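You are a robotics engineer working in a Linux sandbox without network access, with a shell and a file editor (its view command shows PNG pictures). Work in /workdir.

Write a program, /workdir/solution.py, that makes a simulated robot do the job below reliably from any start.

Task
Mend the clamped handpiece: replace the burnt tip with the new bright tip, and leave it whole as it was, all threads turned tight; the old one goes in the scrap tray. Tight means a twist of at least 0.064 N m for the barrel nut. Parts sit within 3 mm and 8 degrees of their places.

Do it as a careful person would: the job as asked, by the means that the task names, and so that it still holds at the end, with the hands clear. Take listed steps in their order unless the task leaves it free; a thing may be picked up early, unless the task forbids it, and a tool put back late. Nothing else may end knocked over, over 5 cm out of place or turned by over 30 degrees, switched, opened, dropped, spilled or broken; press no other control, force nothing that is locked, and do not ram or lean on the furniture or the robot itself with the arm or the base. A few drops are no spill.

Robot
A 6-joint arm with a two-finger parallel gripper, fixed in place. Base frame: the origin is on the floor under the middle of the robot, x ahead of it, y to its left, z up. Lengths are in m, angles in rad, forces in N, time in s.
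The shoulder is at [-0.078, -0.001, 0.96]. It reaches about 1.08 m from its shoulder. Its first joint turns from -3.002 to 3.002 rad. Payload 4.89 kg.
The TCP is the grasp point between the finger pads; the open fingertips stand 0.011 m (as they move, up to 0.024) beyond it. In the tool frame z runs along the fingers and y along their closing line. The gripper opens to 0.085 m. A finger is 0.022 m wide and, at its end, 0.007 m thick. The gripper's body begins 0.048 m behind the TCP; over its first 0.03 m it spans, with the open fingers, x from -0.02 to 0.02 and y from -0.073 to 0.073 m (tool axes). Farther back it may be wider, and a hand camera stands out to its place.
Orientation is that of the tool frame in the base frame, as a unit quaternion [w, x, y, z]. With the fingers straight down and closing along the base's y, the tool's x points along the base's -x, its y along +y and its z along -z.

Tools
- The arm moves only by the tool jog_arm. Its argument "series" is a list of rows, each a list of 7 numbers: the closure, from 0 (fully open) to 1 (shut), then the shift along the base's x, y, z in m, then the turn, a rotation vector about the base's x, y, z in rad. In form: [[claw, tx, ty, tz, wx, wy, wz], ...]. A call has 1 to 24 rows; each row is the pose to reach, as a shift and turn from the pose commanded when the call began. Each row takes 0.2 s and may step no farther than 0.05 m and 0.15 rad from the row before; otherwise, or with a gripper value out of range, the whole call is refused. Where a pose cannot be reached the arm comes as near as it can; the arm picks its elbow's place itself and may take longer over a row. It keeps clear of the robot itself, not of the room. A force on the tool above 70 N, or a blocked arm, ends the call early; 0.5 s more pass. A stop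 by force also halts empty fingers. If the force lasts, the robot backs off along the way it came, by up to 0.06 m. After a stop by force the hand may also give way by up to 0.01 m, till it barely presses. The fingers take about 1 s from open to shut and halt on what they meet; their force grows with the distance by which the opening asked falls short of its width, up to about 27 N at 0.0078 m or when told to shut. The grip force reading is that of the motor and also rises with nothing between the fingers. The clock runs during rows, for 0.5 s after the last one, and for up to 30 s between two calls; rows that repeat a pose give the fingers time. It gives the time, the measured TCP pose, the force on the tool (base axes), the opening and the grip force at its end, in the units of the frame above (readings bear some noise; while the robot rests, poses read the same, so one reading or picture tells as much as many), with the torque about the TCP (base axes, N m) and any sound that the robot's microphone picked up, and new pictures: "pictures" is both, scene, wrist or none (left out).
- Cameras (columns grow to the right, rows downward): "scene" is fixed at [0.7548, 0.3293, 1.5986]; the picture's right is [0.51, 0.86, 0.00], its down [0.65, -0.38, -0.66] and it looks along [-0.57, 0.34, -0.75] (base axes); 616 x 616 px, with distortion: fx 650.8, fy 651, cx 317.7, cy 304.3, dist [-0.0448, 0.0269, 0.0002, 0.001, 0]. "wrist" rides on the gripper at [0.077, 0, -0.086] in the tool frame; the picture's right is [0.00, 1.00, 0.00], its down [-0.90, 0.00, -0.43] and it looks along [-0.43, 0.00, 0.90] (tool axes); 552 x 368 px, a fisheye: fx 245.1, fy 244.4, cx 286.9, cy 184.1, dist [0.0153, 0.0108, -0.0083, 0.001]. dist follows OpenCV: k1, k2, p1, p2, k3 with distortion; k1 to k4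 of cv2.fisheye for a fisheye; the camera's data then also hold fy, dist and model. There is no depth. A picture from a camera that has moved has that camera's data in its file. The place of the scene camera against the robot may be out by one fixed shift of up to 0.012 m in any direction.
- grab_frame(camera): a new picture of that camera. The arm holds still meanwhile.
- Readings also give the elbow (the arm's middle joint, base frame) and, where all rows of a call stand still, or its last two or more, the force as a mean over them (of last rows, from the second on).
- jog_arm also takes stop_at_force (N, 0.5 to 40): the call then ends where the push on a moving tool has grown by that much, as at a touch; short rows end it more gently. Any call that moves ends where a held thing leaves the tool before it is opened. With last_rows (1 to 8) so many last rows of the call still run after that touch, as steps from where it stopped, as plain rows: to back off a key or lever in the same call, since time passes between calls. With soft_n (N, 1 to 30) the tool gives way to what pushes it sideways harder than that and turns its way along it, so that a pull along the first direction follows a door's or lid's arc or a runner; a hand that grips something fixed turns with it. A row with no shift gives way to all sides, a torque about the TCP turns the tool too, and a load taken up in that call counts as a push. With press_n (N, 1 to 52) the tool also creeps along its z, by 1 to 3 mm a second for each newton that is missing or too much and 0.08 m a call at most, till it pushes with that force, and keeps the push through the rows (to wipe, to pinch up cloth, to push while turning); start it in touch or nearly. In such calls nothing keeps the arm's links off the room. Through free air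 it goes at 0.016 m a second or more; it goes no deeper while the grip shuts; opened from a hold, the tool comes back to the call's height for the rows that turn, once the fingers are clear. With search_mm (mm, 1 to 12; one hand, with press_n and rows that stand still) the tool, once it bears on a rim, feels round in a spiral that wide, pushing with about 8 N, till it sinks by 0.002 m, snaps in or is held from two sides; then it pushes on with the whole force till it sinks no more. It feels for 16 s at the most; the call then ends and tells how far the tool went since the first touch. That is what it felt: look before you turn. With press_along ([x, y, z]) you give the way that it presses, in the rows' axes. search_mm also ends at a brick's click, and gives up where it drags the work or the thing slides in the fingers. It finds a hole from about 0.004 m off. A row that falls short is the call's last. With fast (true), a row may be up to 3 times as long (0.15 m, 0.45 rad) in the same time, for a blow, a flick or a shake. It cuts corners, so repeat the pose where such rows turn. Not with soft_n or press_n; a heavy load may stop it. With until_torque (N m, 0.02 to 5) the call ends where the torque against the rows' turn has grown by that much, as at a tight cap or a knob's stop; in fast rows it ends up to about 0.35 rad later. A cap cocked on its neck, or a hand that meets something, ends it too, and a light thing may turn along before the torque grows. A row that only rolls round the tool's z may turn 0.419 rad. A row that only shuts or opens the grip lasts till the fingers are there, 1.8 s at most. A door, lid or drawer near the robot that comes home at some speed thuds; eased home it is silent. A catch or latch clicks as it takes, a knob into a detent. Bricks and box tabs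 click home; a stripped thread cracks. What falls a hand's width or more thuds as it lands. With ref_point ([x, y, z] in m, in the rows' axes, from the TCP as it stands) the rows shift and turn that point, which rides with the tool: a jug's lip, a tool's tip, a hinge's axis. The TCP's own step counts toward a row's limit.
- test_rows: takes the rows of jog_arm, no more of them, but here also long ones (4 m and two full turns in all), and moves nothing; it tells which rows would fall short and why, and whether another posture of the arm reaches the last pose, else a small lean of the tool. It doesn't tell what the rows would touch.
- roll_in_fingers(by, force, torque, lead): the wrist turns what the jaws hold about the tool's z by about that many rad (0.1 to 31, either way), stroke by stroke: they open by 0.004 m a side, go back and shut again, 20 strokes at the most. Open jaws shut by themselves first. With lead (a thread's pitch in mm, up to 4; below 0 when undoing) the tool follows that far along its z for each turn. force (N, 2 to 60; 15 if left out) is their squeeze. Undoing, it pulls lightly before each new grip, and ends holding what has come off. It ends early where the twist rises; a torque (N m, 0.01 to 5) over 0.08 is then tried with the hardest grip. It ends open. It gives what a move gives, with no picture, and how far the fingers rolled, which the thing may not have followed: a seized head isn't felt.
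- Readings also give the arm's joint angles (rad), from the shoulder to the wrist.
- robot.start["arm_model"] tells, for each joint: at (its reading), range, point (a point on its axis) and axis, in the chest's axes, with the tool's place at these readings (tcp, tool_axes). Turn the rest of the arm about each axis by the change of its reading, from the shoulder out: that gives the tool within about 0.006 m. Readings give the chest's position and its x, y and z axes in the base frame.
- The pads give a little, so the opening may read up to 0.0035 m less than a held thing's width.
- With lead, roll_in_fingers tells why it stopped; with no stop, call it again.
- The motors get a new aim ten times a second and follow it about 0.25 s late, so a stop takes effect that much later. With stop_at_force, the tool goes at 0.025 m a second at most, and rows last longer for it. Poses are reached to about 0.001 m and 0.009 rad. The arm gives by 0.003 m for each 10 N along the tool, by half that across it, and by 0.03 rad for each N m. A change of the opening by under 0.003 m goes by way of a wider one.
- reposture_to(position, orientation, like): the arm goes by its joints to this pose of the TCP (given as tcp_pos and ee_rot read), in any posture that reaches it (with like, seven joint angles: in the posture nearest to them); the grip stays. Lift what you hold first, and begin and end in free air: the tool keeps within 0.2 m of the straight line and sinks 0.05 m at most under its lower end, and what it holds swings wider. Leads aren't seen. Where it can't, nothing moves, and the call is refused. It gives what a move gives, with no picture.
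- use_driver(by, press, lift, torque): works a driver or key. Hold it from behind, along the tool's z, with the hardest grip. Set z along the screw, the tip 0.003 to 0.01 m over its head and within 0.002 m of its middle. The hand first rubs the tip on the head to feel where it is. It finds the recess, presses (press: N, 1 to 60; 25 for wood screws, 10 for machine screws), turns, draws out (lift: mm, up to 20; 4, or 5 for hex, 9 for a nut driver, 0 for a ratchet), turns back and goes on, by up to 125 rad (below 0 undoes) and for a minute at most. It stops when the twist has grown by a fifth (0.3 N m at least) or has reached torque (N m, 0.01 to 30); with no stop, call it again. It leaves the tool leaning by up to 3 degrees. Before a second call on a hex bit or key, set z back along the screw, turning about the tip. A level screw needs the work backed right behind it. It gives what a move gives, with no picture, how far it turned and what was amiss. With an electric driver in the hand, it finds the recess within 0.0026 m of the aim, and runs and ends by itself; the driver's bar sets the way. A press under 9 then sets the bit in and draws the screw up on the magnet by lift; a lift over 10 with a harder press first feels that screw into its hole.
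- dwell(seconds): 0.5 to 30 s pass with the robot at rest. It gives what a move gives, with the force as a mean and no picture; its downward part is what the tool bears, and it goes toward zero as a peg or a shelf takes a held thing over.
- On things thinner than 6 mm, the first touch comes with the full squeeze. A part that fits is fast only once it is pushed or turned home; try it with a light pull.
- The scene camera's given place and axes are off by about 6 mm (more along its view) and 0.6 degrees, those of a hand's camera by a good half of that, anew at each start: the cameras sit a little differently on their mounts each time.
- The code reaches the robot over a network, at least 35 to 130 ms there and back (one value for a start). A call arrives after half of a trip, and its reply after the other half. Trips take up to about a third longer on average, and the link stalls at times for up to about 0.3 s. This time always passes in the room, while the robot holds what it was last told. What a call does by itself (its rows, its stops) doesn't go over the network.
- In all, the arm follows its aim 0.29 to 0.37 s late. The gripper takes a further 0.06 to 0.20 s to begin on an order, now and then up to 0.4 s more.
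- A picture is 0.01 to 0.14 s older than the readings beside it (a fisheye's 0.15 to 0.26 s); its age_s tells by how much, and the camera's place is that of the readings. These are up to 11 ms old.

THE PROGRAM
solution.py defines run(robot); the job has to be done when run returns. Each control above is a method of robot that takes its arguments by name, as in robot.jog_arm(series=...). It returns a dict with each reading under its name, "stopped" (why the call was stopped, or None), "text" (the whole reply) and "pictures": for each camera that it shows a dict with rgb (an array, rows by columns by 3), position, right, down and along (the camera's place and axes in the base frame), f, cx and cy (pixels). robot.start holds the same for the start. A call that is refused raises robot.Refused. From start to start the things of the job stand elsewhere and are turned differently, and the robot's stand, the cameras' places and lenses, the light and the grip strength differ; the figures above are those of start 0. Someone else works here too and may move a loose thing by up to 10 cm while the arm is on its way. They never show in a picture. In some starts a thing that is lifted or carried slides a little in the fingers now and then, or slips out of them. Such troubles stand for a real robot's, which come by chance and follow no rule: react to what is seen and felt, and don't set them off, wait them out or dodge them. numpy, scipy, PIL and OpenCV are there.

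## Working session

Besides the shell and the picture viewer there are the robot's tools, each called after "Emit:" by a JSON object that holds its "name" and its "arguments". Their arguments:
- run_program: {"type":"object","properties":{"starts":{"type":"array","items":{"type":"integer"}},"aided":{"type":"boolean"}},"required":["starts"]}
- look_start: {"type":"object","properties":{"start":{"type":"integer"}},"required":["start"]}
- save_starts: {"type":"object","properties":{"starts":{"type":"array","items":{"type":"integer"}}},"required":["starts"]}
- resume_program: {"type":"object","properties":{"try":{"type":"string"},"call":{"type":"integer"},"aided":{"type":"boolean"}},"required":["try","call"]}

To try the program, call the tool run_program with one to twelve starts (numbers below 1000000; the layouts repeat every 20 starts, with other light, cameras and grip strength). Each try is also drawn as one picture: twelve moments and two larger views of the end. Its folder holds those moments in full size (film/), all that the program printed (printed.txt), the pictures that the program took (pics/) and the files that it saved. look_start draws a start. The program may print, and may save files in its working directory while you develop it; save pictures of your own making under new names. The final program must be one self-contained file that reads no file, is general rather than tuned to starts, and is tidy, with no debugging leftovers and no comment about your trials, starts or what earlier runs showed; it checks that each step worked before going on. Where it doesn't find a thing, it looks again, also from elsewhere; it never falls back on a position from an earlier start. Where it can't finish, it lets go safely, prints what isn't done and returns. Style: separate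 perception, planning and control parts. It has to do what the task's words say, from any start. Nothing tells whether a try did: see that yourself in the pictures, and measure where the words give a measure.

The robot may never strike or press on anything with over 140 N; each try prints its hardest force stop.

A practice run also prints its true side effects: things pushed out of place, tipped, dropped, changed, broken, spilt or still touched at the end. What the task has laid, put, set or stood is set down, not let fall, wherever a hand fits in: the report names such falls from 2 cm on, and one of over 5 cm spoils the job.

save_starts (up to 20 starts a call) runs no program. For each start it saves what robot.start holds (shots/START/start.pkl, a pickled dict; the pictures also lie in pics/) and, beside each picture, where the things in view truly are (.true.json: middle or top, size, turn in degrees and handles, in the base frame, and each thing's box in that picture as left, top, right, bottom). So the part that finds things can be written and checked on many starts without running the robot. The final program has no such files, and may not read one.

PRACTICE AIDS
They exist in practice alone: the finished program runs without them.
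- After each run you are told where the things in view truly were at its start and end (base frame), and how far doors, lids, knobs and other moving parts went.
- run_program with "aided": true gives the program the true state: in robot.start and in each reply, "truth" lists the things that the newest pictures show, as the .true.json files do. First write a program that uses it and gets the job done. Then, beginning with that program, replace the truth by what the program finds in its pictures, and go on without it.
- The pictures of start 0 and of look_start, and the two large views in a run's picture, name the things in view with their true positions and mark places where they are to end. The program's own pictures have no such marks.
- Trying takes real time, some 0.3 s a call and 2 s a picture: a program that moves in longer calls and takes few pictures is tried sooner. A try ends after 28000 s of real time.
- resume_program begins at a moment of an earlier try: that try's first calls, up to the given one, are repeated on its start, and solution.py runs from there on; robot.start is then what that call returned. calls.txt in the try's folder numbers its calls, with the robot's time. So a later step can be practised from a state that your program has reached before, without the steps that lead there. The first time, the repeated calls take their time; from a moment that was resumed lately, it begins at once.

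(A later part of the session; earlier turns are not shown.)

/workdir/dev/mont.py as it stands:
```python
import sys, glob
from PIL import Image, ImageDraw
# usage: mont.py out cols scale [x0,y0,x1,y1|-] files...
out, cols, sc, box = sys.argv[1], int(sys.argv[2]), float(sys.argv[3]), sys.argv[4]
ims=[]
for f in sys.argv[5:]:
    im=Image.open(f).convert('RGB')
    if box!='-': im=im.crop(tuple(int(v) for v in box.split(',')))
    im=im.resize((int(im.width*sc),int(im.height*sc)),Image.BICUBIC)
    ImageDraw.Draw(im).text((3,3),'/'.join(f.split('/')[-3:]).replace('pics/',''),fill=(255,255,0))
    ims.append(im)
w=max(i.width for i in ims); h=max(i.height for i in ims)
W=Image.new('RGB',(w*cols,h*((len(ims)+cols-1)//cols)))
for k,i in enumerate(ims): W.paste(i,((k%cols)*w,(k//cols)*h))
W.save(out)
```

View /tmp/m.png

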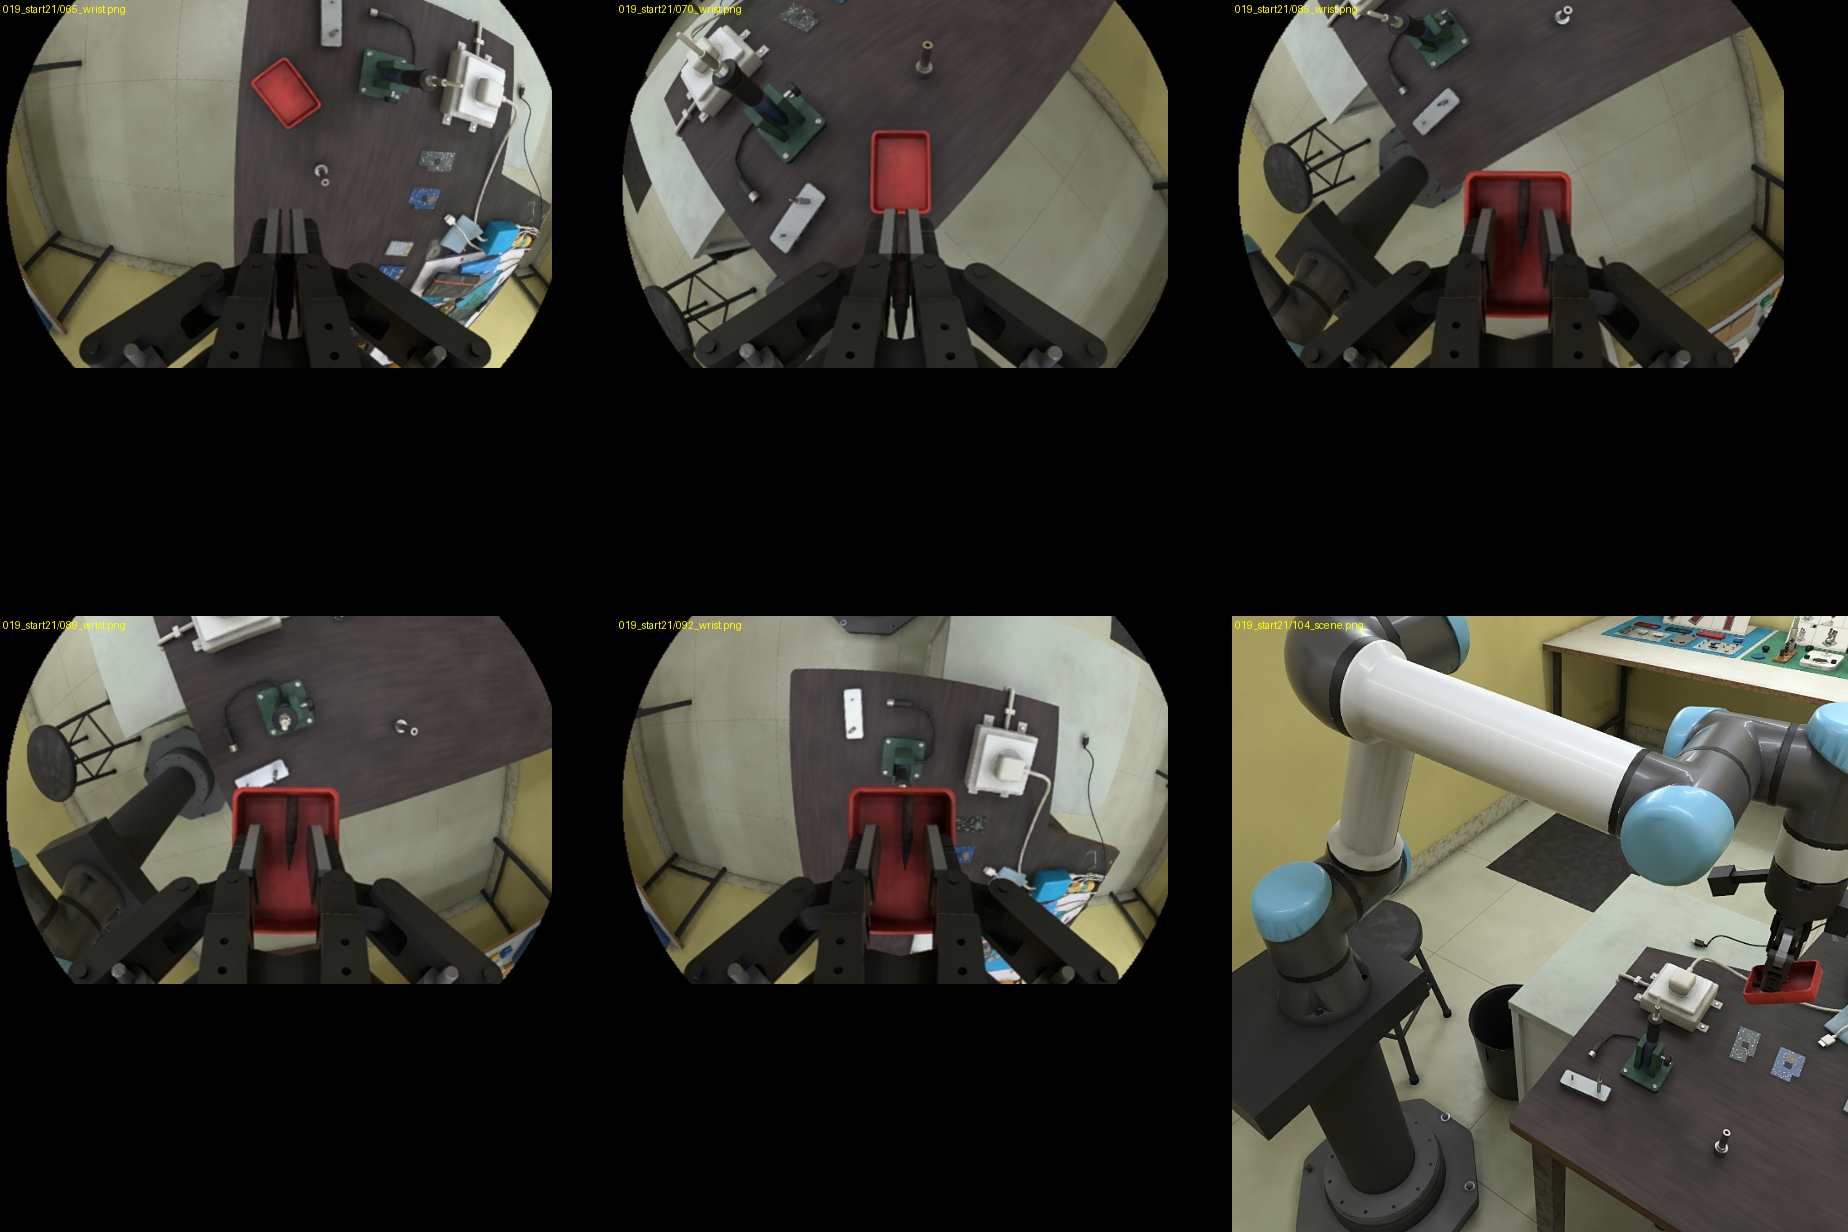

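```bash
cd /workdir; cut -c1-300 runs/019_start21/trace.txt | sed -n 19,52p;  python3 dev/mont.py /tmp/m.png 2 3 190,140,390,368 runs/019_start21/pics/042_wrist.png runs/019_start21/pics/065_wrist.png runs/019_start21/pics/070_wrist.png runs/018_start20/pics/067_wrist.png
```

```text
19 take_nut_off>unscrew_nut>straddle_axis>go_over  t29.6 p[0.5709, 0.1888, 1.0062] F[-0.2, -0.1, 0.7] w0.085 j7 -0.002 
20 take_nut_off>unscrew_nut>straddle_axis>open  t31.2 p[0.5709, 0.1889, 1.0061] F[0.04, -0.21, 0.03] w0.0408 j7 -0.003 
21 take_nut_off>unscrew_nut>straddle_axis>approach {'stop_at_force': 8} t35.7 p[0.5702, 0.1893, 0.9141] F[0.8, -0.2, -0.2] w0.0408 j7 -0.003 
22 take_nut_off>unscrew_nut>close_on  t37.6 p[0.5701, 0.1896, 0.9141] F[0.01, 1.03, 0.23] w0.0174 j7 -0.002 
23 take_nut_off>unscrew_nut>roll {'by': -31, 'force': 20, 'lead': np.float64(-0.75)} t102.3 p[0.5701, 0.1898, 0.9168] F[-0.02, 0.0, -0.03] w0.0272 j7 -2.602 fingers rolled: -15.184 strokes: 6
24 take_nut_off>unscrew_nut>recentre>settle {'stop_at_force': 10} t107.2 p[0.5705, 0.1893, 0.9153] F[-0.2, -0.1, 0.1] w0.0272 j7 0.002 
25 take_nut_off>unscrew_nut>roll {'by': -31, 'force': 20, 'lead': np.float64(-0.75)} t173.1 p[0.5707, 0.1894, 0.9165] F[-0.04, 0.03, 0.01] w0.0265 j7 -2.611 fingers rolled: -15.184 strokes: 6
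26 take_nut_off>unscrew_nut>recentre>settle {'stop_at_force': 10} t178.0 p[0.5698, 0.1888, 0.918] F[-0.5, -0.4, 0.6] w0.0265 j7 -0.003 
27 take_nut_off>unscrew_nut>recentre>settle {'stop_at_force': 10} t178.9 p[0.5705, 0.1895, 0.9171] F[-0.5, -0.4, 0.7] w0.026 j7 0.003 
28 take_nut_off>unscrew_nut>roll {'by': -31, 'force': 20, 'lead': np.float64(-0.75)} t229.6 p[0.5696, 0.1901, 0.9258] F[0.1, 0.2, -1.0] w0.0174 j7 -2.609 fingers rolled: -12.043 strokes: 5 stopped: it has come off its thread and is still held
29 take_nut_off>unscrew_nut>lift_off_axis {'stop_at_force': 12} t232.1 p[0.5704, 0.1898, 0.9509] F[0.8, 0.3, -0.1] w0.0174 j7 -2.611 
30 take_nut_off>unscrew_nut>lift_off_axis {'stop_at_force': 12} t234.5 p[0.5698, 0.1883, 0.9759] F[0.9, 0.2, 0.9] w0.0174 j7 -2.618 
31 take_nut_off>unscrew_nut>lift_off_axis {'stop_at_force': 12} t237.0 p[0.5698, 0.1895, 1.0011] F[-0.3, 0.6, 0.5] w0.0174 j7 -2.611 
32 take_nut_off>stand_nut>look_over>go_over  t238.4 p[0.6716, 0.1446, 1.0072] F[0.1, -0.4, 0.4] w0.0174 j7 -2.702 
33 take_nut_off>stand_nut>look_over>look  t239.5 p[0.6712, 0.1449, 1.0071] F[-0.1, 0.07, -0.15] w0.0174 j7 -2.7 
34 take_nut_off>stand_nut>look_over>look PIC [('bright tip', [0.53, 0.111, 0.79], 7.0, 0), ('barrel nut', [0.672, 0.145, 1.003], -96.0, 1), ('scrap', [0.615, 0.064, 0.764], 133.0, None)]
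35 take_nut_off>stand_nut>go_over  t240.7 p[0.7163, 0.1254, 1.0083] F[0.2, -0.7, 0.4] w0.0174 j7 -2.735 
36 take_nut_off>stand_nut>set_down  t242.4 p[0.7158, 0.1273, 0.8277] F[-0.1, 0.9, 0.9] w0.0089 j7 -2.73 
37 take_nut_off>stand_nut>set_down {'stop_at_force': 4} t243.4 p[0.7155, 0.1272, 0.8277] F[0.6, 0.0, 0.1] w0.0089 j7 -2.73 stopped in row 2: the force on the tool changed by as much as was asked; the commanded pose now lies on the row's line, as far along as the tool got
38 take_nut_off>stand_nut>set_down {'seconds': 0.5} t244.5 p[0.7156, 0.1273, 0.8277] F[0.06, -0.24, 0.33] w0.0089 j7 -2.73 
39 take_nut_off>stand_nut>set_down>feel_down {'stop_at_force': 2.5} t245.9 p[0.7163, 0.1266, 0.8278] F[-0.8, 0.1, 0.8] w0.0089 j7 -2.73 stopped in row 4: the force on the tool changed by as much as was asked; the commanded pose now lies on the row's line, as far along as the tool got
40 take_nut_off>stand_nut>set_down>feel_down {'seconds': 0.5} t247.0 p[0.7163, 0.1267, 0.8278] F[0.0, -0.08, 0.34] w0.0089 j7 -2.73 
41 take_nut_off>stand_nut>set_down>feel_down {'stop_at_force': 2.5} t248.5 p[0.7153, 0.1262, 0.8278] F[0.1, 0.2, 0.5] w0.0089 j7 -2.731 stopped in row 5: the force on the tool changed by as much as was asked; the commanded pose now lies on the row's line, as far along as the tool got
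42 take_nut_off>stand_nut>set_down>feel_down {'seconds': 0.5} t249.5 p[0.7154, 0.1262, 0.8278] F[-0.19, 0.1, 0.14] w0.0089 j7 -2.73 
43 take_nut_off>stand_nut>open  t251.2 p[0.7154, 0.1262, 0.8278] F[-0.06, -0.17, 0.1] w0.04 j7 -2.73 
44 take_nut_off>stand_nut  t252.8 p[0.7159, 0.1258, 0.8964] F[0.0, 0.6, -0.9] w0.04 j7 -2.731 
45 scrap_old_tip>pull_old_tip>straddle_axis>go_over>rise  t254.1 p[0.7158, 0.1269, 1.0083] F[0.3, 0.3, 0.0] w0.04 j7 -2.73 
46 scrap_old_tip>pull_old_tip>straddle_axis>go_over  t259.0 p[0.5692, 0.1888, 1.0077] F[-0.7, 0.1, -0.2] w0.04 j7 0.0 
47 scrap_old_tip>pull_old_tip>straddle_axis>open  t260.3 p[0.5693, 0.1888, 1.0076] F[0.15, 0.0, -0.07] w0.028 j7 -0.002 
48 scrap_old_tip>pull_old_tip>straddle_axis>approach {'stop_at_force': 8} t263.6 p[0.5707, 0.1894, 0.9467] F[-0.4, 0.5, -0.3] w0.028 j7 -0.005 
49 scrap_old_tip>pull_old_tip>close_on  t265.7 p[0.5707, 0.1895, 0.9466] F[-0.06, 0.25, -0.1] w0.0066 j7 -0.005 
50 scrap_old_tip>pull_old_tip>lift_off_axis {'stop_at_force': 12} t268.2 p[0.5691, 0.1883, 0.9715] F[0.1, 0.1, 0.4] w0.0066 j7 -0.005 
51 scrap_old_tip>pull_old_tip>lift_off_axis {'stop_at_force': 12} t270.7 p[0.5708, 0.1896, 0.9967] F[-0.1, -0.5, -0.6] w0.0066 j7 -0.003 
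52 lay_in_tray>locate_tray>locate>views_about>look_over>go_over  t272.1 p[0.6653, 0.0684, 1.0088] F[-0.3, 1.0, -0.1] w0.0054 j7 -0.222 
```

View /tmp/m.png

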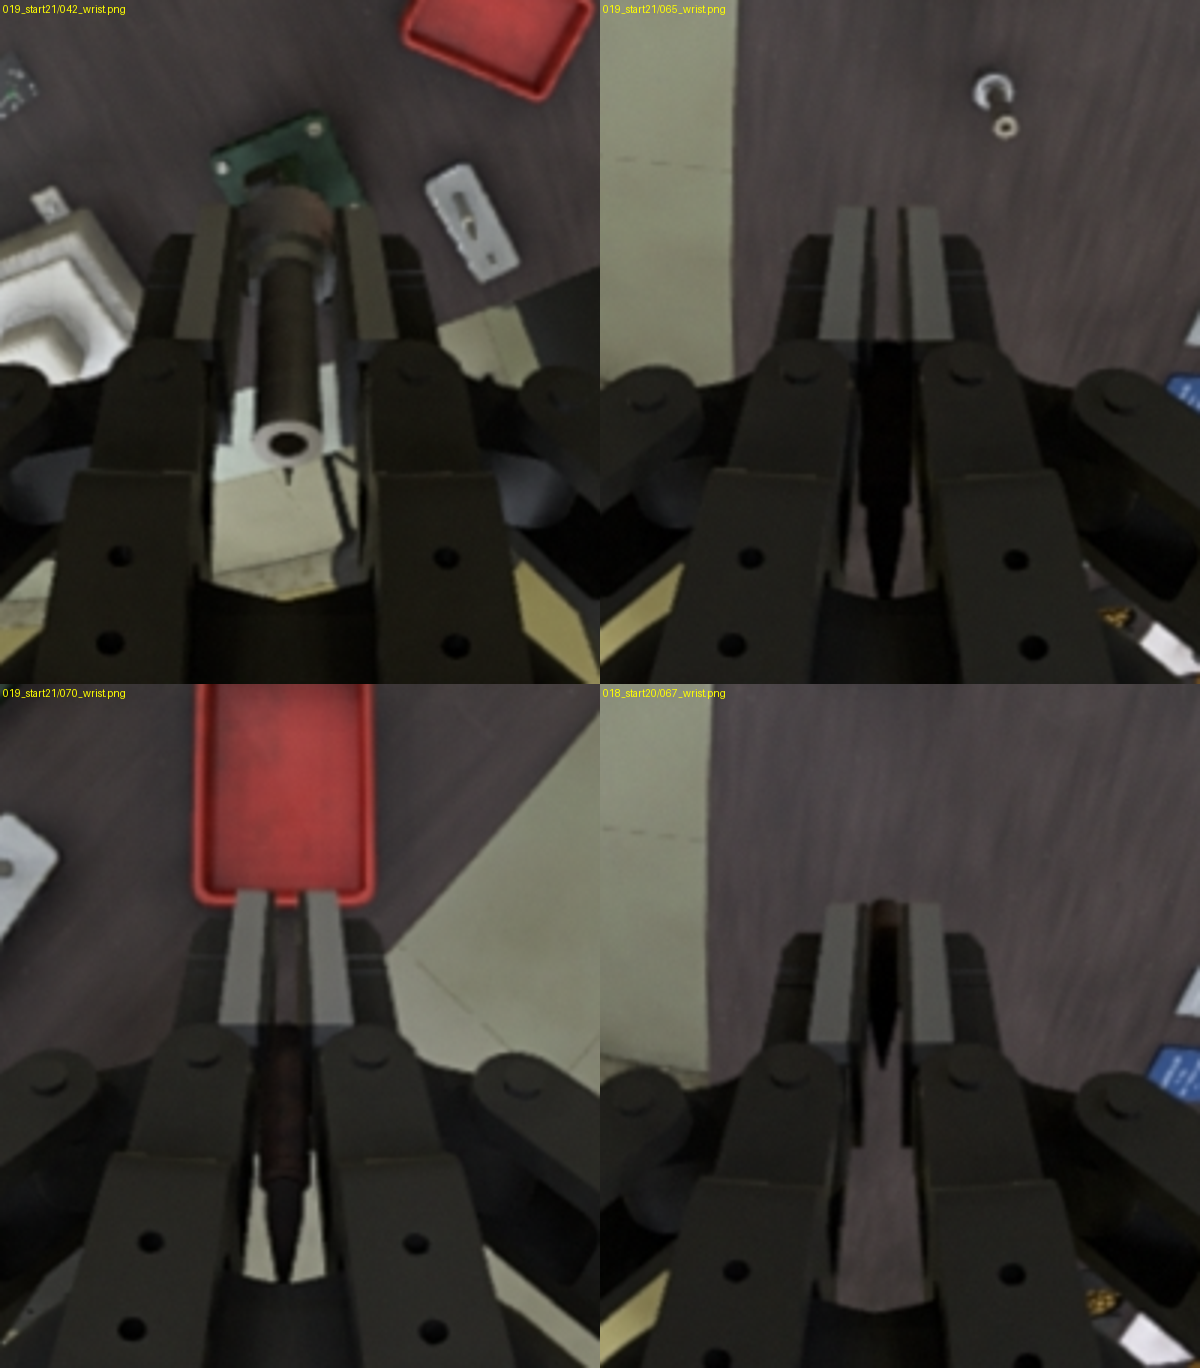

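```bash
cd /workdir && ls && wc -l src/*.py && cat src/0_head.py && cat build.sh dbg.sh
```

```text
build.sh
dbg.sh
dev
pics
runs
shots
solution.py
src
start0
   81 src/0_head.py
  371 src/1_perception.py
  217 src/2_planning.py
  121 src/3_control.py
  315 src/4_job.py
   45 src/debug.py
 1150 total
"""Change the tip of a clamped soldering handpiece.

The barrel nut is unscrewed and stood on the bench, the burnt tip is laid in the scrap tray,
the bright tip is pushed on the heater, and the nut is screwed back and tightened.

Parts of this file: the dimensions of the things, perception (pictures to places), planning
(places to poses), control (poses to motions), and the job that ties them together.
Lengths are in m, angles in rad, forces in N. Places are in the robot's base frame.
"""
from dataclasses import dataclass, field
from itertools import product

import cv2
import numpy as np
from scipy import ndimage
from scipy.optimize import least_squares, minimize
from scipy.spatial.transform import Rotation

# ------------------------------------------------------------------------------------------
# Dimensions. Heights are counted from the bench top, whose own height is measured.
# ------------------------------------------------------------------------------------------
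USUAL_BENCH_HEIGHT = 0.75       # only aims the first look
SCREW_SPACING = 0.050           # the clamp's four screws form a square about the handpiece
SCREW_HEIGHT = 0.0107
CLAMP_RADIUS = 0.048
CLAMP_HEIGHT = 0.075
HANDLE_RADIUS = 0.013
HEATER_TOP = 0.175
HANDPIECE_TOP = 0.192

NUT_SEAT = 0.126                # the nut's foot when it is screwed home
NUT_LENGTH = 0.0535
NUT_COLLAR = 0.013              # length of the knurled collar
NUT_RADIUS = 0.009
SLEEVE_RADIUS = 0.0046
THREAD_PITCH_MM = 0.75
THREAD_LENGTH = 0.0045

TIP_SEAT = 0.150                # a tip's foot when it is pushed home
TIP_LENGTH = 0.042
TIP_RADIUS = 0.0032

RACK_SIZE = (0.076, 0.026)
RACK_HEIGHT = 0.009
PEG_OFFSET = 0.022              # from the rack's middle to either peg
PEG_TOP = 0.020

TRAY_SIZE = (0.080, 0.056)
TRAY_HEIGHT = 0.017
TRAY_FLOOR = 0.004

UP = np.array([0.0, 0.0, 1.0])


class Unfinished(Exception):
    """The job cannot be carried on."""


def heading(angle):
    """The level unit vector at this angle from the x axis."""
    return np.array([np.cos(angle), np.sin(angle), 0.0])


def bearing(vector):
    """The angle of a vector's level part from the x axis."""
    return float(np.arctan2(vector[1], vector[0]))


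def wrapped(angle, period=2 * np.pi):
    """The angle's equivalent that is nearest to zero."""
    return (angle + period / 2) % period - period / 2


def at_height(point, z):
    return np.array([point[0], point[1], z])


def level_distance(a, b):
    return float(np.hypot(a[0] - b[0], a[1] - b[1]))


#!/bin/bash
cd /workdir; cat src/[0-9]_*.py > ${1:-solution.py}
#!/bin/bash
cd /workdir; ./build.sh dev/sol.py; cat dev/sol.py src/debug.py > solution.py
```

```bash
cd /workdir && cat src/1_perception.py
```

```text
# ------------------------------------------------------------------------------------------
# Perception
# ------------------------------------------------------------------------------------------
@dataclass
class Placed:
    """Where a thing is: a point of it, and the heading of its long side."""
    point: np.ndarray
    yaw: float = 0.0


class View:
    """A picture, with its camera's pose and lens.

    mount corrects the camera's pose: a shift and a rotation vector, in the camera's axes.
    blind_row is the first row of the picture in which the robot's own fingers may show.
    """

    def __init__(self, picture, mount=np.zeros(6), blind_row=np.inf):
        self.picture = picture
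        self.blind_row = blind_row
        self.rgb = np.asarray(picture['rgb'], np.float32)
        given = np.column_stack([picture['right'], picture['down'], picture['along']])
        given = Rotation.from_matrix(given)
        self.position = np.asarray(picture['position'], float) + given.apply(mount[:3])
        self.axes = (given * Rotation.from_rotvec(mount[3:])).as_matrix()

    def remounted(self, mount):
        return View(self.picture, mount, self.blind_row)

    def project(self, points, mount=None):
        """Pixel (column, row) of each point; NaN for points that the lens does not take in."""
        local = (np.asarray(points, float) - self.position) @ self.axes
        if mount is not None:
            local = (local - mount[:3]) @ Rotation.from_rotvec(mount[3:]).as_matrix()
        x, y, z = np.moveaxis(local, -1, 0)
        lens = self.picture
        k = lens['dist']
        off_axis = np.arctan2(np.hypot(x, y), z)
        if lens['model'] == 'fisheye':
            t = off_axis ** 2
            gain = off_axis * (1 + t * (k[0] + t * (k[1] + t * (k[2] + t * k[3]))))
            gain = np.where(off_axis < 1.05, gain / np.maximum(np.hypot(x, y), 1e-9), np.nan)
            u, v = x * gain, y * gain
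        else:
            depth = np.where(off_axis < 0.8, z, np.nan)
            a, b = x / depth, y / depth
            t = a * a + b * b
            gain = 1 + t * (k[0] + t * (k[1] + t * k[4]))
            u = a * gain + 2 * k[2] * a * b + k[3] * (t + 2 * a * a)
            v = b * gain + 2 * k[3] * a * b + k[2] * (t + 2 * b * b)
        return np.stack([lens['f'] * u + lens['cx'], lens['fy'] * v + lens['cy']], -1)

    def colours(self, points):
        """The colour seen at each point of a 2-D array of points, and whether it is in view."""
        pixels = np.nan_to_num(self.project(points), nan=-10.0).astype(np.float32)
        columns, rows = pixels[..., 0], pixels[..., 1]
        height, width = self.rgb.shape[:2]
        seen = (columns > 1) & (columns < width - 2) & (rows > 1)
        seen &= rows < min(height - 2, self.blind_row)
        rgb = cv2.remap(self.rgb, columns, rows, cv2.INTER_LINEAR, borderMode=cv2.BORDER_REPLICATE)
        return rgb, seen

    def on_level(self, point, z):
        """Where the line of sight through a point meets the level z."""
        ray = point - self.position
        return self.position + ray * (z - self.position[2]) / ray[2]


class Plan:
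    """A view redrawn as a map of the level through its centre."""

    def __init__(self, view, centre, radius, cell):
        self.cell = cell
        steps = np.arange(-round(radius / cell), round(radius / cell) + 1) * cell
        x, y = np.meshgrid(centre[0] + steps, centre[1] + steps)
        self.points = np.stack([x, y, np.full_like(x, centre[2])], -1)
        self.rgb, self.seen = view.colours(self.points)
        self.range = np.hypot(x - centre[0], y - centre[1])

    def filled(self, image):
        """The image, with its median in the places that are out of view."""
        usual = np.median(image[self.seen]) if self.seen.any() else 0.0
        return np.where(self.seen, image, usual).astype(np.float32)

    def best(self, score):
        """The highest score, and the point that has it."""
        index = np.unravel_index(np.argmax(score), score.shape)
        return float(score[index]), self.points[index]


def lightness(rgb):
    return np.log(rgb.mean(-1) + 10)


def greenness(rgb):
    red, green, blue = np.moveaxis(rgb, -1, 0)
    return np.minimum(green - red, 3 * (green - blue) + 8) / (green + 15)


def redness(rgb):
    red, green, blue = np.moveaxis(rgb, -1, 0)
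    return np.clip((red - np.maximum(green, blue)) / 100, 0, 1)


def ring_mean(image, cell, inner, outer):
    """For each cell of a map, the mean over the ring between two radii about it."""
    steps = np.arange(-np.ceil(outer / cell), np.ceil(outer / cell) + 1) * cell
    distance = np.hypot(*np.meshgrid(steps, steps))
    ring = ((distance >= inner) & (distance < outer)).astype(np.float32)
    return cv2.filter2D(image.astype(np.float32), -1, ring / ring.sum())


def clamp_candidates(view, centre, radius):
    """Places of the dark green patches that are about the clamp's size, likeliest first."""
    plan = Plan(view, centre, radius, 0.003)
    smooth = cv2.GaussianBlur(plan.rgb, (0, 0), 0.8)
    green = plan.seen & (greenness(smooth) > 0.15) & (smooth[..., 1] < 130)
    score = ring_mean(green, plan.cell, 0, 0.04) - 2 * ring_mean(green, plan.cell, 0.06, 0.09)
    beside_tray = ring_mean(plan.seen & (redness(smooth) > 0.5), plan.cell, 0, 0.25) > 0.008
    score = np.where(score > 0.1, score + beside_tray, 0)
    found = []
    while len(found) < 4:
        value, point = plan.best(score)
        if value <= 0:
            break
        found.append(point)
        score[np.linalg.norm(plan.points - point, axis=-1) < 0.1] = 0
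    return found


def screw_points(clamp, spacing=SCREW_SPACING):
    corners = clamp.yaw + np.pi / 4 + np.arange(4) * np.pi / 2
    return np.array([clamp.point + heading(a) * spacing / np.sqrt(2) for a in corners])


def find_screws(view, near, radius, size_doubt):
    """The clamp's square of bright screws on green, placed at the depth that its size tells."""
    plan = Plan(view, near, radius + 0.06, 0.001)
    light = plan.filled(lightness(plan.rgb))
    spots = cv2.GaussianBlur(light, (0, 0), 1.3) - cv2.GaussianBlur(light, (0, 0), 4.0)
    spots *= np.clip(2 * ring_mean(greenness(plan.rgb) > 0.1, plan.cell, 0.004, 0.007), 0, 1)
    middle = (slice(60, -60), slice(60, -60))
    best = (0.0, None, None)
    for spacing in SCREW_SPACING * (1 + np.arange(-size_doubt, size_doubt + 0.001, 0.025)):
        for yaw in np.radians(np.arange(0, 90, 2)):
            offsets = np.rint(screw_points(Placed(np.zeros(3), yaw), spacing) / plan.cell).astype(int)
            corners = np.sort([np.roll(spots, (-dy, -dx), (0, 1))[middle] for dx, dy, _ in offsets], axis=0)
            score = corners[1] + 0.5 * corners[0] + 0.25 * (corners[2] + corners[3])
            index = np.unravel_index(np.argmax(score), score.shape)
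            if score[index] > best[0] and corners[1][index] > 0.06:
                best = (score[index], Placed(plan.points[middle][index], yaw), spacing)
    _, square, spacing = best
    if square is None:
        return None
    marks = {n: spot_pixel(view, point) for n, point in enumerate(screw_points(square, spacing))}
    marks = {n: pixel for n, pixel in marks.items() if pixel is not None}
    if len(marks) < 3:
        return None

    def misses(x):
        pixels = view.project(screw_points(Placed(x[:3], x[3])))
        return np.concatenate([pixels[n] - pixel for n, pixel in marks.items()])

    fit = least_squares(misses, [*square.point, square.yaw], x_scale=[0.001, 0.001, 0.005, 0.02])
    return Placed(fit.x[:3], fit.x[3]) if np.abs(fit.fun).max() < 1.0 else None


def spot_pixel(view, point):
    """The exact pixel of a small bright spot at about this point, or None."""
    plan = Plan(view, point, 0.009, 0.0003)
    grey = plan.rgb.mean(-1)
    if not plan.seen.all():
        return None
    _, middle = plan.best(np.where(plan.range < 0.004, cv2.GaussianBlur(grey, (0, 0), 4), 0))
    for _ in range(4):
        distance = np.linalg.norm(plan.points - middle, axis=-1)
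        around, brightest = np.percentile(grey[(distance > 0.0042) & (distance < 0.0055)], [70, 95])
        peak = grey[distance < 0.002].max()
        if peak < 1.35 * around or peak < 1.2 * brightest:
            return None
        weight = np.clip((grey - around) / (peak - around) - 0.2, 0, 0.4) * (distance < 0.0042)
        middle = np.tensordot(weight, plan.points, 2) / weight.sum()
    return view.project(middle)


def calibrate(views, clamp):
    """Fit the hand camera's mount and the clamp's place to the screws seen in several views.

    The views carry no correction. Returns the mount, the clamp and the number of views that agree.
    """
    sightings = []
    for view in views:
        seen = find_screws(view, clamp.point, 0.02, 0.05)
        if seen is None:
            continue
        seen.yaw = clamp.yaw + wrapped(seen.yaw - clamp.yaw, np.pi / 2)
        marks = {n: spot_pixel(view, point) for n, point in enumerate(screw_points(seen))}
        sightings.append((view, {n: pixel for n, pixel in marks.items() if pixel is not None}))
    doubt = np.array([0.004] * 3 + [0.007] * 3)

    def view_misses(x):
        screws = screw_points(Placed(x[6:9], x[9]))
        return [(view.project(screws[list(marks)], x[:6]) - list(marks.values())).ravel()
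                for view, marks in sightings]

    fit = least_squares(lambda x: np.concatenate([*view_misses(x), 0.2 * x[:6] / doubt]),
                        [0] * 6 + [*clamp.point, clamp.yaw], loss='soft_l1', f_scale=0.3, x_scale=0.001)
    agreeing = sum(np.sqrt(np.mean(miss ** 2)) < 0.6 for miss in view_misses(fit.x))
    return fit.x[:6], Placed(fit.x[6:9], fit.x[9]), agreeing


def find_oblong(view, near, radius, size, feature, contrast):
    """A level oblong of this size that stands out by the feature on all of its sides, or None."""
    plan = Plan(view, near, radius + size[0] / 2 + 0.012, 0.002)
    image = plan.filled(feature(plan.rgb))
    middle = image.shape[0] // 2
    length, width = size
    best = (contrast, None)
    for degrees in range(0, 180, 5):
        turned = cv2.warpAffine(image, cv2.getRotationMatrix2D((middle, middle), degrees, 1), image.shape)

        def patch(along, across, extent):
            cells = [2 * int(e / plan.cell / 2) + 1 for e in extent]
            return np.roll(cv2.blur(turned, cells), (-round(across / plan.cell), -round(along / plan.cell)), (0, 1))

        inner = np.min([patch(k * length / 3, 0, (length / 3 - 0.004, width - 0.005)) for k in (-1, 0, 1)], axis=0)
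        outer = np.sort([patch(k * (length / 2 + 0.004), 0, (0.006, width)) for k in (-1, 1)]
                        + [patch(0, k * (width / 2 + 0.005), (length, 0.006)) for k in (-1, 1)], axis=0)
        value, point = plan.best(np.where(plan.range <= radius, inner - 0.7 * outer[3] - 0.3 * outer[2], 0))
        if value > best[0]:
            yaw = np.radians(degrees)
            best = (value, Placed(near + Rotation.from_rotvec(yaw * UP).apply(point - near), yaw))
    return best[1] and fit_outline(view, best[1], size, feature, contrast)


def fit_outline(view, guess, size, feature, contrast):
    """Shift and turn an oblong till its edges lie on the picture's; None unless three sides do."""
    share = np.linspace(-0.4, 0.4, 24)
    edge = np.concatenate([np.column_stack([np.full(24, s / 2), share]) for s in (1, -1)]
                          + [np.column_stack([share, np.full(24, s / 2)]) for s in (1, -1)]) * size
    outward = np.repeat([[1, 0], [-1, 0], [0, 1], [0, -1]], 24, axis=0)
    depths = np.linspace(-0.003, 0.003, 12)
    local = edge + depths[:, None, None] * outward
    weights = -np.sin(depths / 0.0035 * np.pi)
    weights /= weights[weights > 0].sum()

    def placed(x):
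        return Placed(guess.point + [x[0] * 0.001, x[1] * 0.001, 0], guess.yaw + x[2] * 0.03)

    def steps(x):
        oblong = placed(x)
        axes = np.array([heading(oblong.yaw), heading(oblong.yaw + np.pi / 2)])
        rgb, seen = view.colours(oblong.point + local @ axes)
        return weights @ feature(rgb), seen.all(0)

    usable = steps(np.zeros(3))[1]
    fit = minimize(lambda x: -(steps(x)[0] * usable).sum(), np.zeros(3), method='Nelder-Mead',
                   options={'initial_simplex': np.vstack([np.zeros(3), np.eye(3)]), 'xatol': 0.02, 'fatol': 1})
    sharp = (steps(fit.x)[0] > contrast / 2) & usable
    return placed(fit.x) if np.sum(sharp.reshape(4, -1).mean(1) > 0.4) >= 3 else None


def find_tray(view, bench, near, radius):
    return find_oblong(view, at_height(near, bench + TRAY_HEIGHT), radius, TRAY_SIZE, redness, 0.3)


def follow_tray(view, tray):
    """The tray measured anew close to where it was, or None if it is no longer there."""
    return fit_outline(view, tray, TRAY_SIZE, redness, 0.3)


def find_rack(view, bench, near, radius):
    return find_oblong(view, at_height(near, bench + RACK_HEIGHT), radius, RACK_SIZE, lightness, 0.4)


def follow_rack(view, rack):
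    """The rack measured anew close to where it was, or None if it is no longer there."""
    return fit_outline(view, rack, RACK_SIZE, lightness, 0.4)


def peg_feet(rack):
    return [rack.point + end * PEG_OFFSET * heading(rack.yaw) for end in (1, -1)]


def peg_shade(view, foot):
    """How much of the bright plate the thing on a peg darkens, as a width."""
    across = heading(bearing(foot - view.position) + np.pi / 2)
    offsets = np.linspace(-0.008, 0.008, 33)
    points = foot + np.linspace(0.002, 0.009, 6)[:, None, None] * UP + offsets[:, None] * across
    profile = view.colours(points)[0].mean((0, 2))
    plate = np.median(profile[np.abs(offsets) > 0.0055])
    return float(np.clip(1 - profile / plate, 0, 1).mean() * np.ptp(offsets))


def find_loaded_rack(view, bench, near, radius):
    """The rack if a tip stands on it, headed toward that tip's peg; else None."""
    rack = find_rack(view, bench, near, radius)
    if rack is None:
        return None
    front, back = (peg_shade(view, foot) for foot in peg_feet(rack))
    if max(front, back) < max(0.0018, 1.4 * min(front, back)):
        return None
    return Placed(rack.point, rack.yaw + (np.pi if back > front else 0))


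def tray_holds_tip(view, tray, bench):
    """Whether something of a tip's size hides the red of the tray."""
    plan = Plan(view, at_height(tray.point, bench + TRAY_HEIGHT), TRAY_SIZE[0], 0.0005)
    offsets = plan.points - tray.point
    inside = np.abs(offsets @ heading(tray.yaw)) < TRAY_SIZE[0] / 2 - 0.003
    inside &= np.abs(offsets @ heading(tray.yaw + np.pi / 2)) < TRAY_SIZE[1] / 2 - 0.003
    hidden = largest_patch(inside & plan.seen & (redness(plan.rgb) < 0.3))
    return hidden.sum() * plan.cell ** 2 > 0.3 * TIP_LENGTH * 2 * TIP_RADIUS


def find_standing_nut(view, level, near, radius):
    """The foot of the nut where it stands upright on a level, found by its two bright rings."""
    def ring_contrast(centre, reach, cell, inner, outer):
        plan = Plan(view, centre, reach + 0.015, cell)
        light = plan.filled(lightness(plan.rgb))
        ring = ring_mean(light, cell, inner, outer)
        rest = [ring_mean(light, cell, 0, inner - 0.001), ring_mean(light, cell, outer + 0.0008, outer + 0.0025)]
        return plan, np.where(plan.range <= reach, ring - np.maximum(*rest), 0)

    def score(centre, reach, cell):
        plan, top = ring_contrast(at_height(centre, level + NUT_LENGTH), reach, cell, 0.0026, SLEEVE_RADIUS)
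        _, collar = ring_contrast(at_height(centre, level + NUT_COLLAR), reach, cell, 0.0055, NUT_RADIUS - 0.0005)
        return plan.best(np.minimum(top + collar, 4 * np.minimum(top, collar)))

    value, point = score(near, radius, 0.0008)
    value, point = score(point, 0.002, 0.0002) if value > 0 else (0, None)
    return at_height(point, level) if value > 0.3 else None


class BenchMap:
    """Which cells about a point of the bench top show the bare bench in all views that see them."""
    CELL = 0.002

    def __init__(self, views, centre, radius=0.34):
        plans = [Plan(view, centre, radius, self.CELL) for view in views]
        self.points = plans[0].points
        self.seen = np.any([plan.seen for plan in plans], axis=0)
        votes = [looks_bare(plan) for plan in plans]
        bare = self.seen & np.all([vote | ~plan.seen for vote, plan in zip(votes, plans)], axis=0)
        self.bare = largest_patch(bare)
        self.cluttered = self.seen & ~np.any([vote & plan.seen for vote, plan in zip(votes, plans)], axis=0)
        self.room = ndimage.distance_transform_edt(np.pad(self.bare, 1))[1:-1, 1:-1] * self.CELL


def is_bare(view, point, radius):
    """Whether nothing lies on the bench within a radius of a point."""
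    plan = Plan(view, point, 0.12, 0.001)
    return np.mean((looks_bare(plan) & plan.seen)[plan.range < radius]) > 0.99


def largest_patch(mask):
    labels, count = ndimage.label(mask)
    return labels == 1 + np.argmax(np.bincount(labels.ravel())[1:]) if count else mask


def looks_bare(plan):
    """Where a map shows the colour that prevails near its centre, which is the bench's."""
    logs = np.log(cv2.GaussianBlur(plan.rgb, (0, 0), 0.7) + 10)
    sample = logs[plan.seen & (plan.range < 0.16)]
    if len(sample) == 0:
        return np.zeros_like(plan.seen)
    offset = logs - np.median(sample, axis=0)
    light = offset.mean(-1)
    return (np.abs(light) < 0.3) & (np.abs(offset - light[..., None]).max(-1) < 0.07)
```

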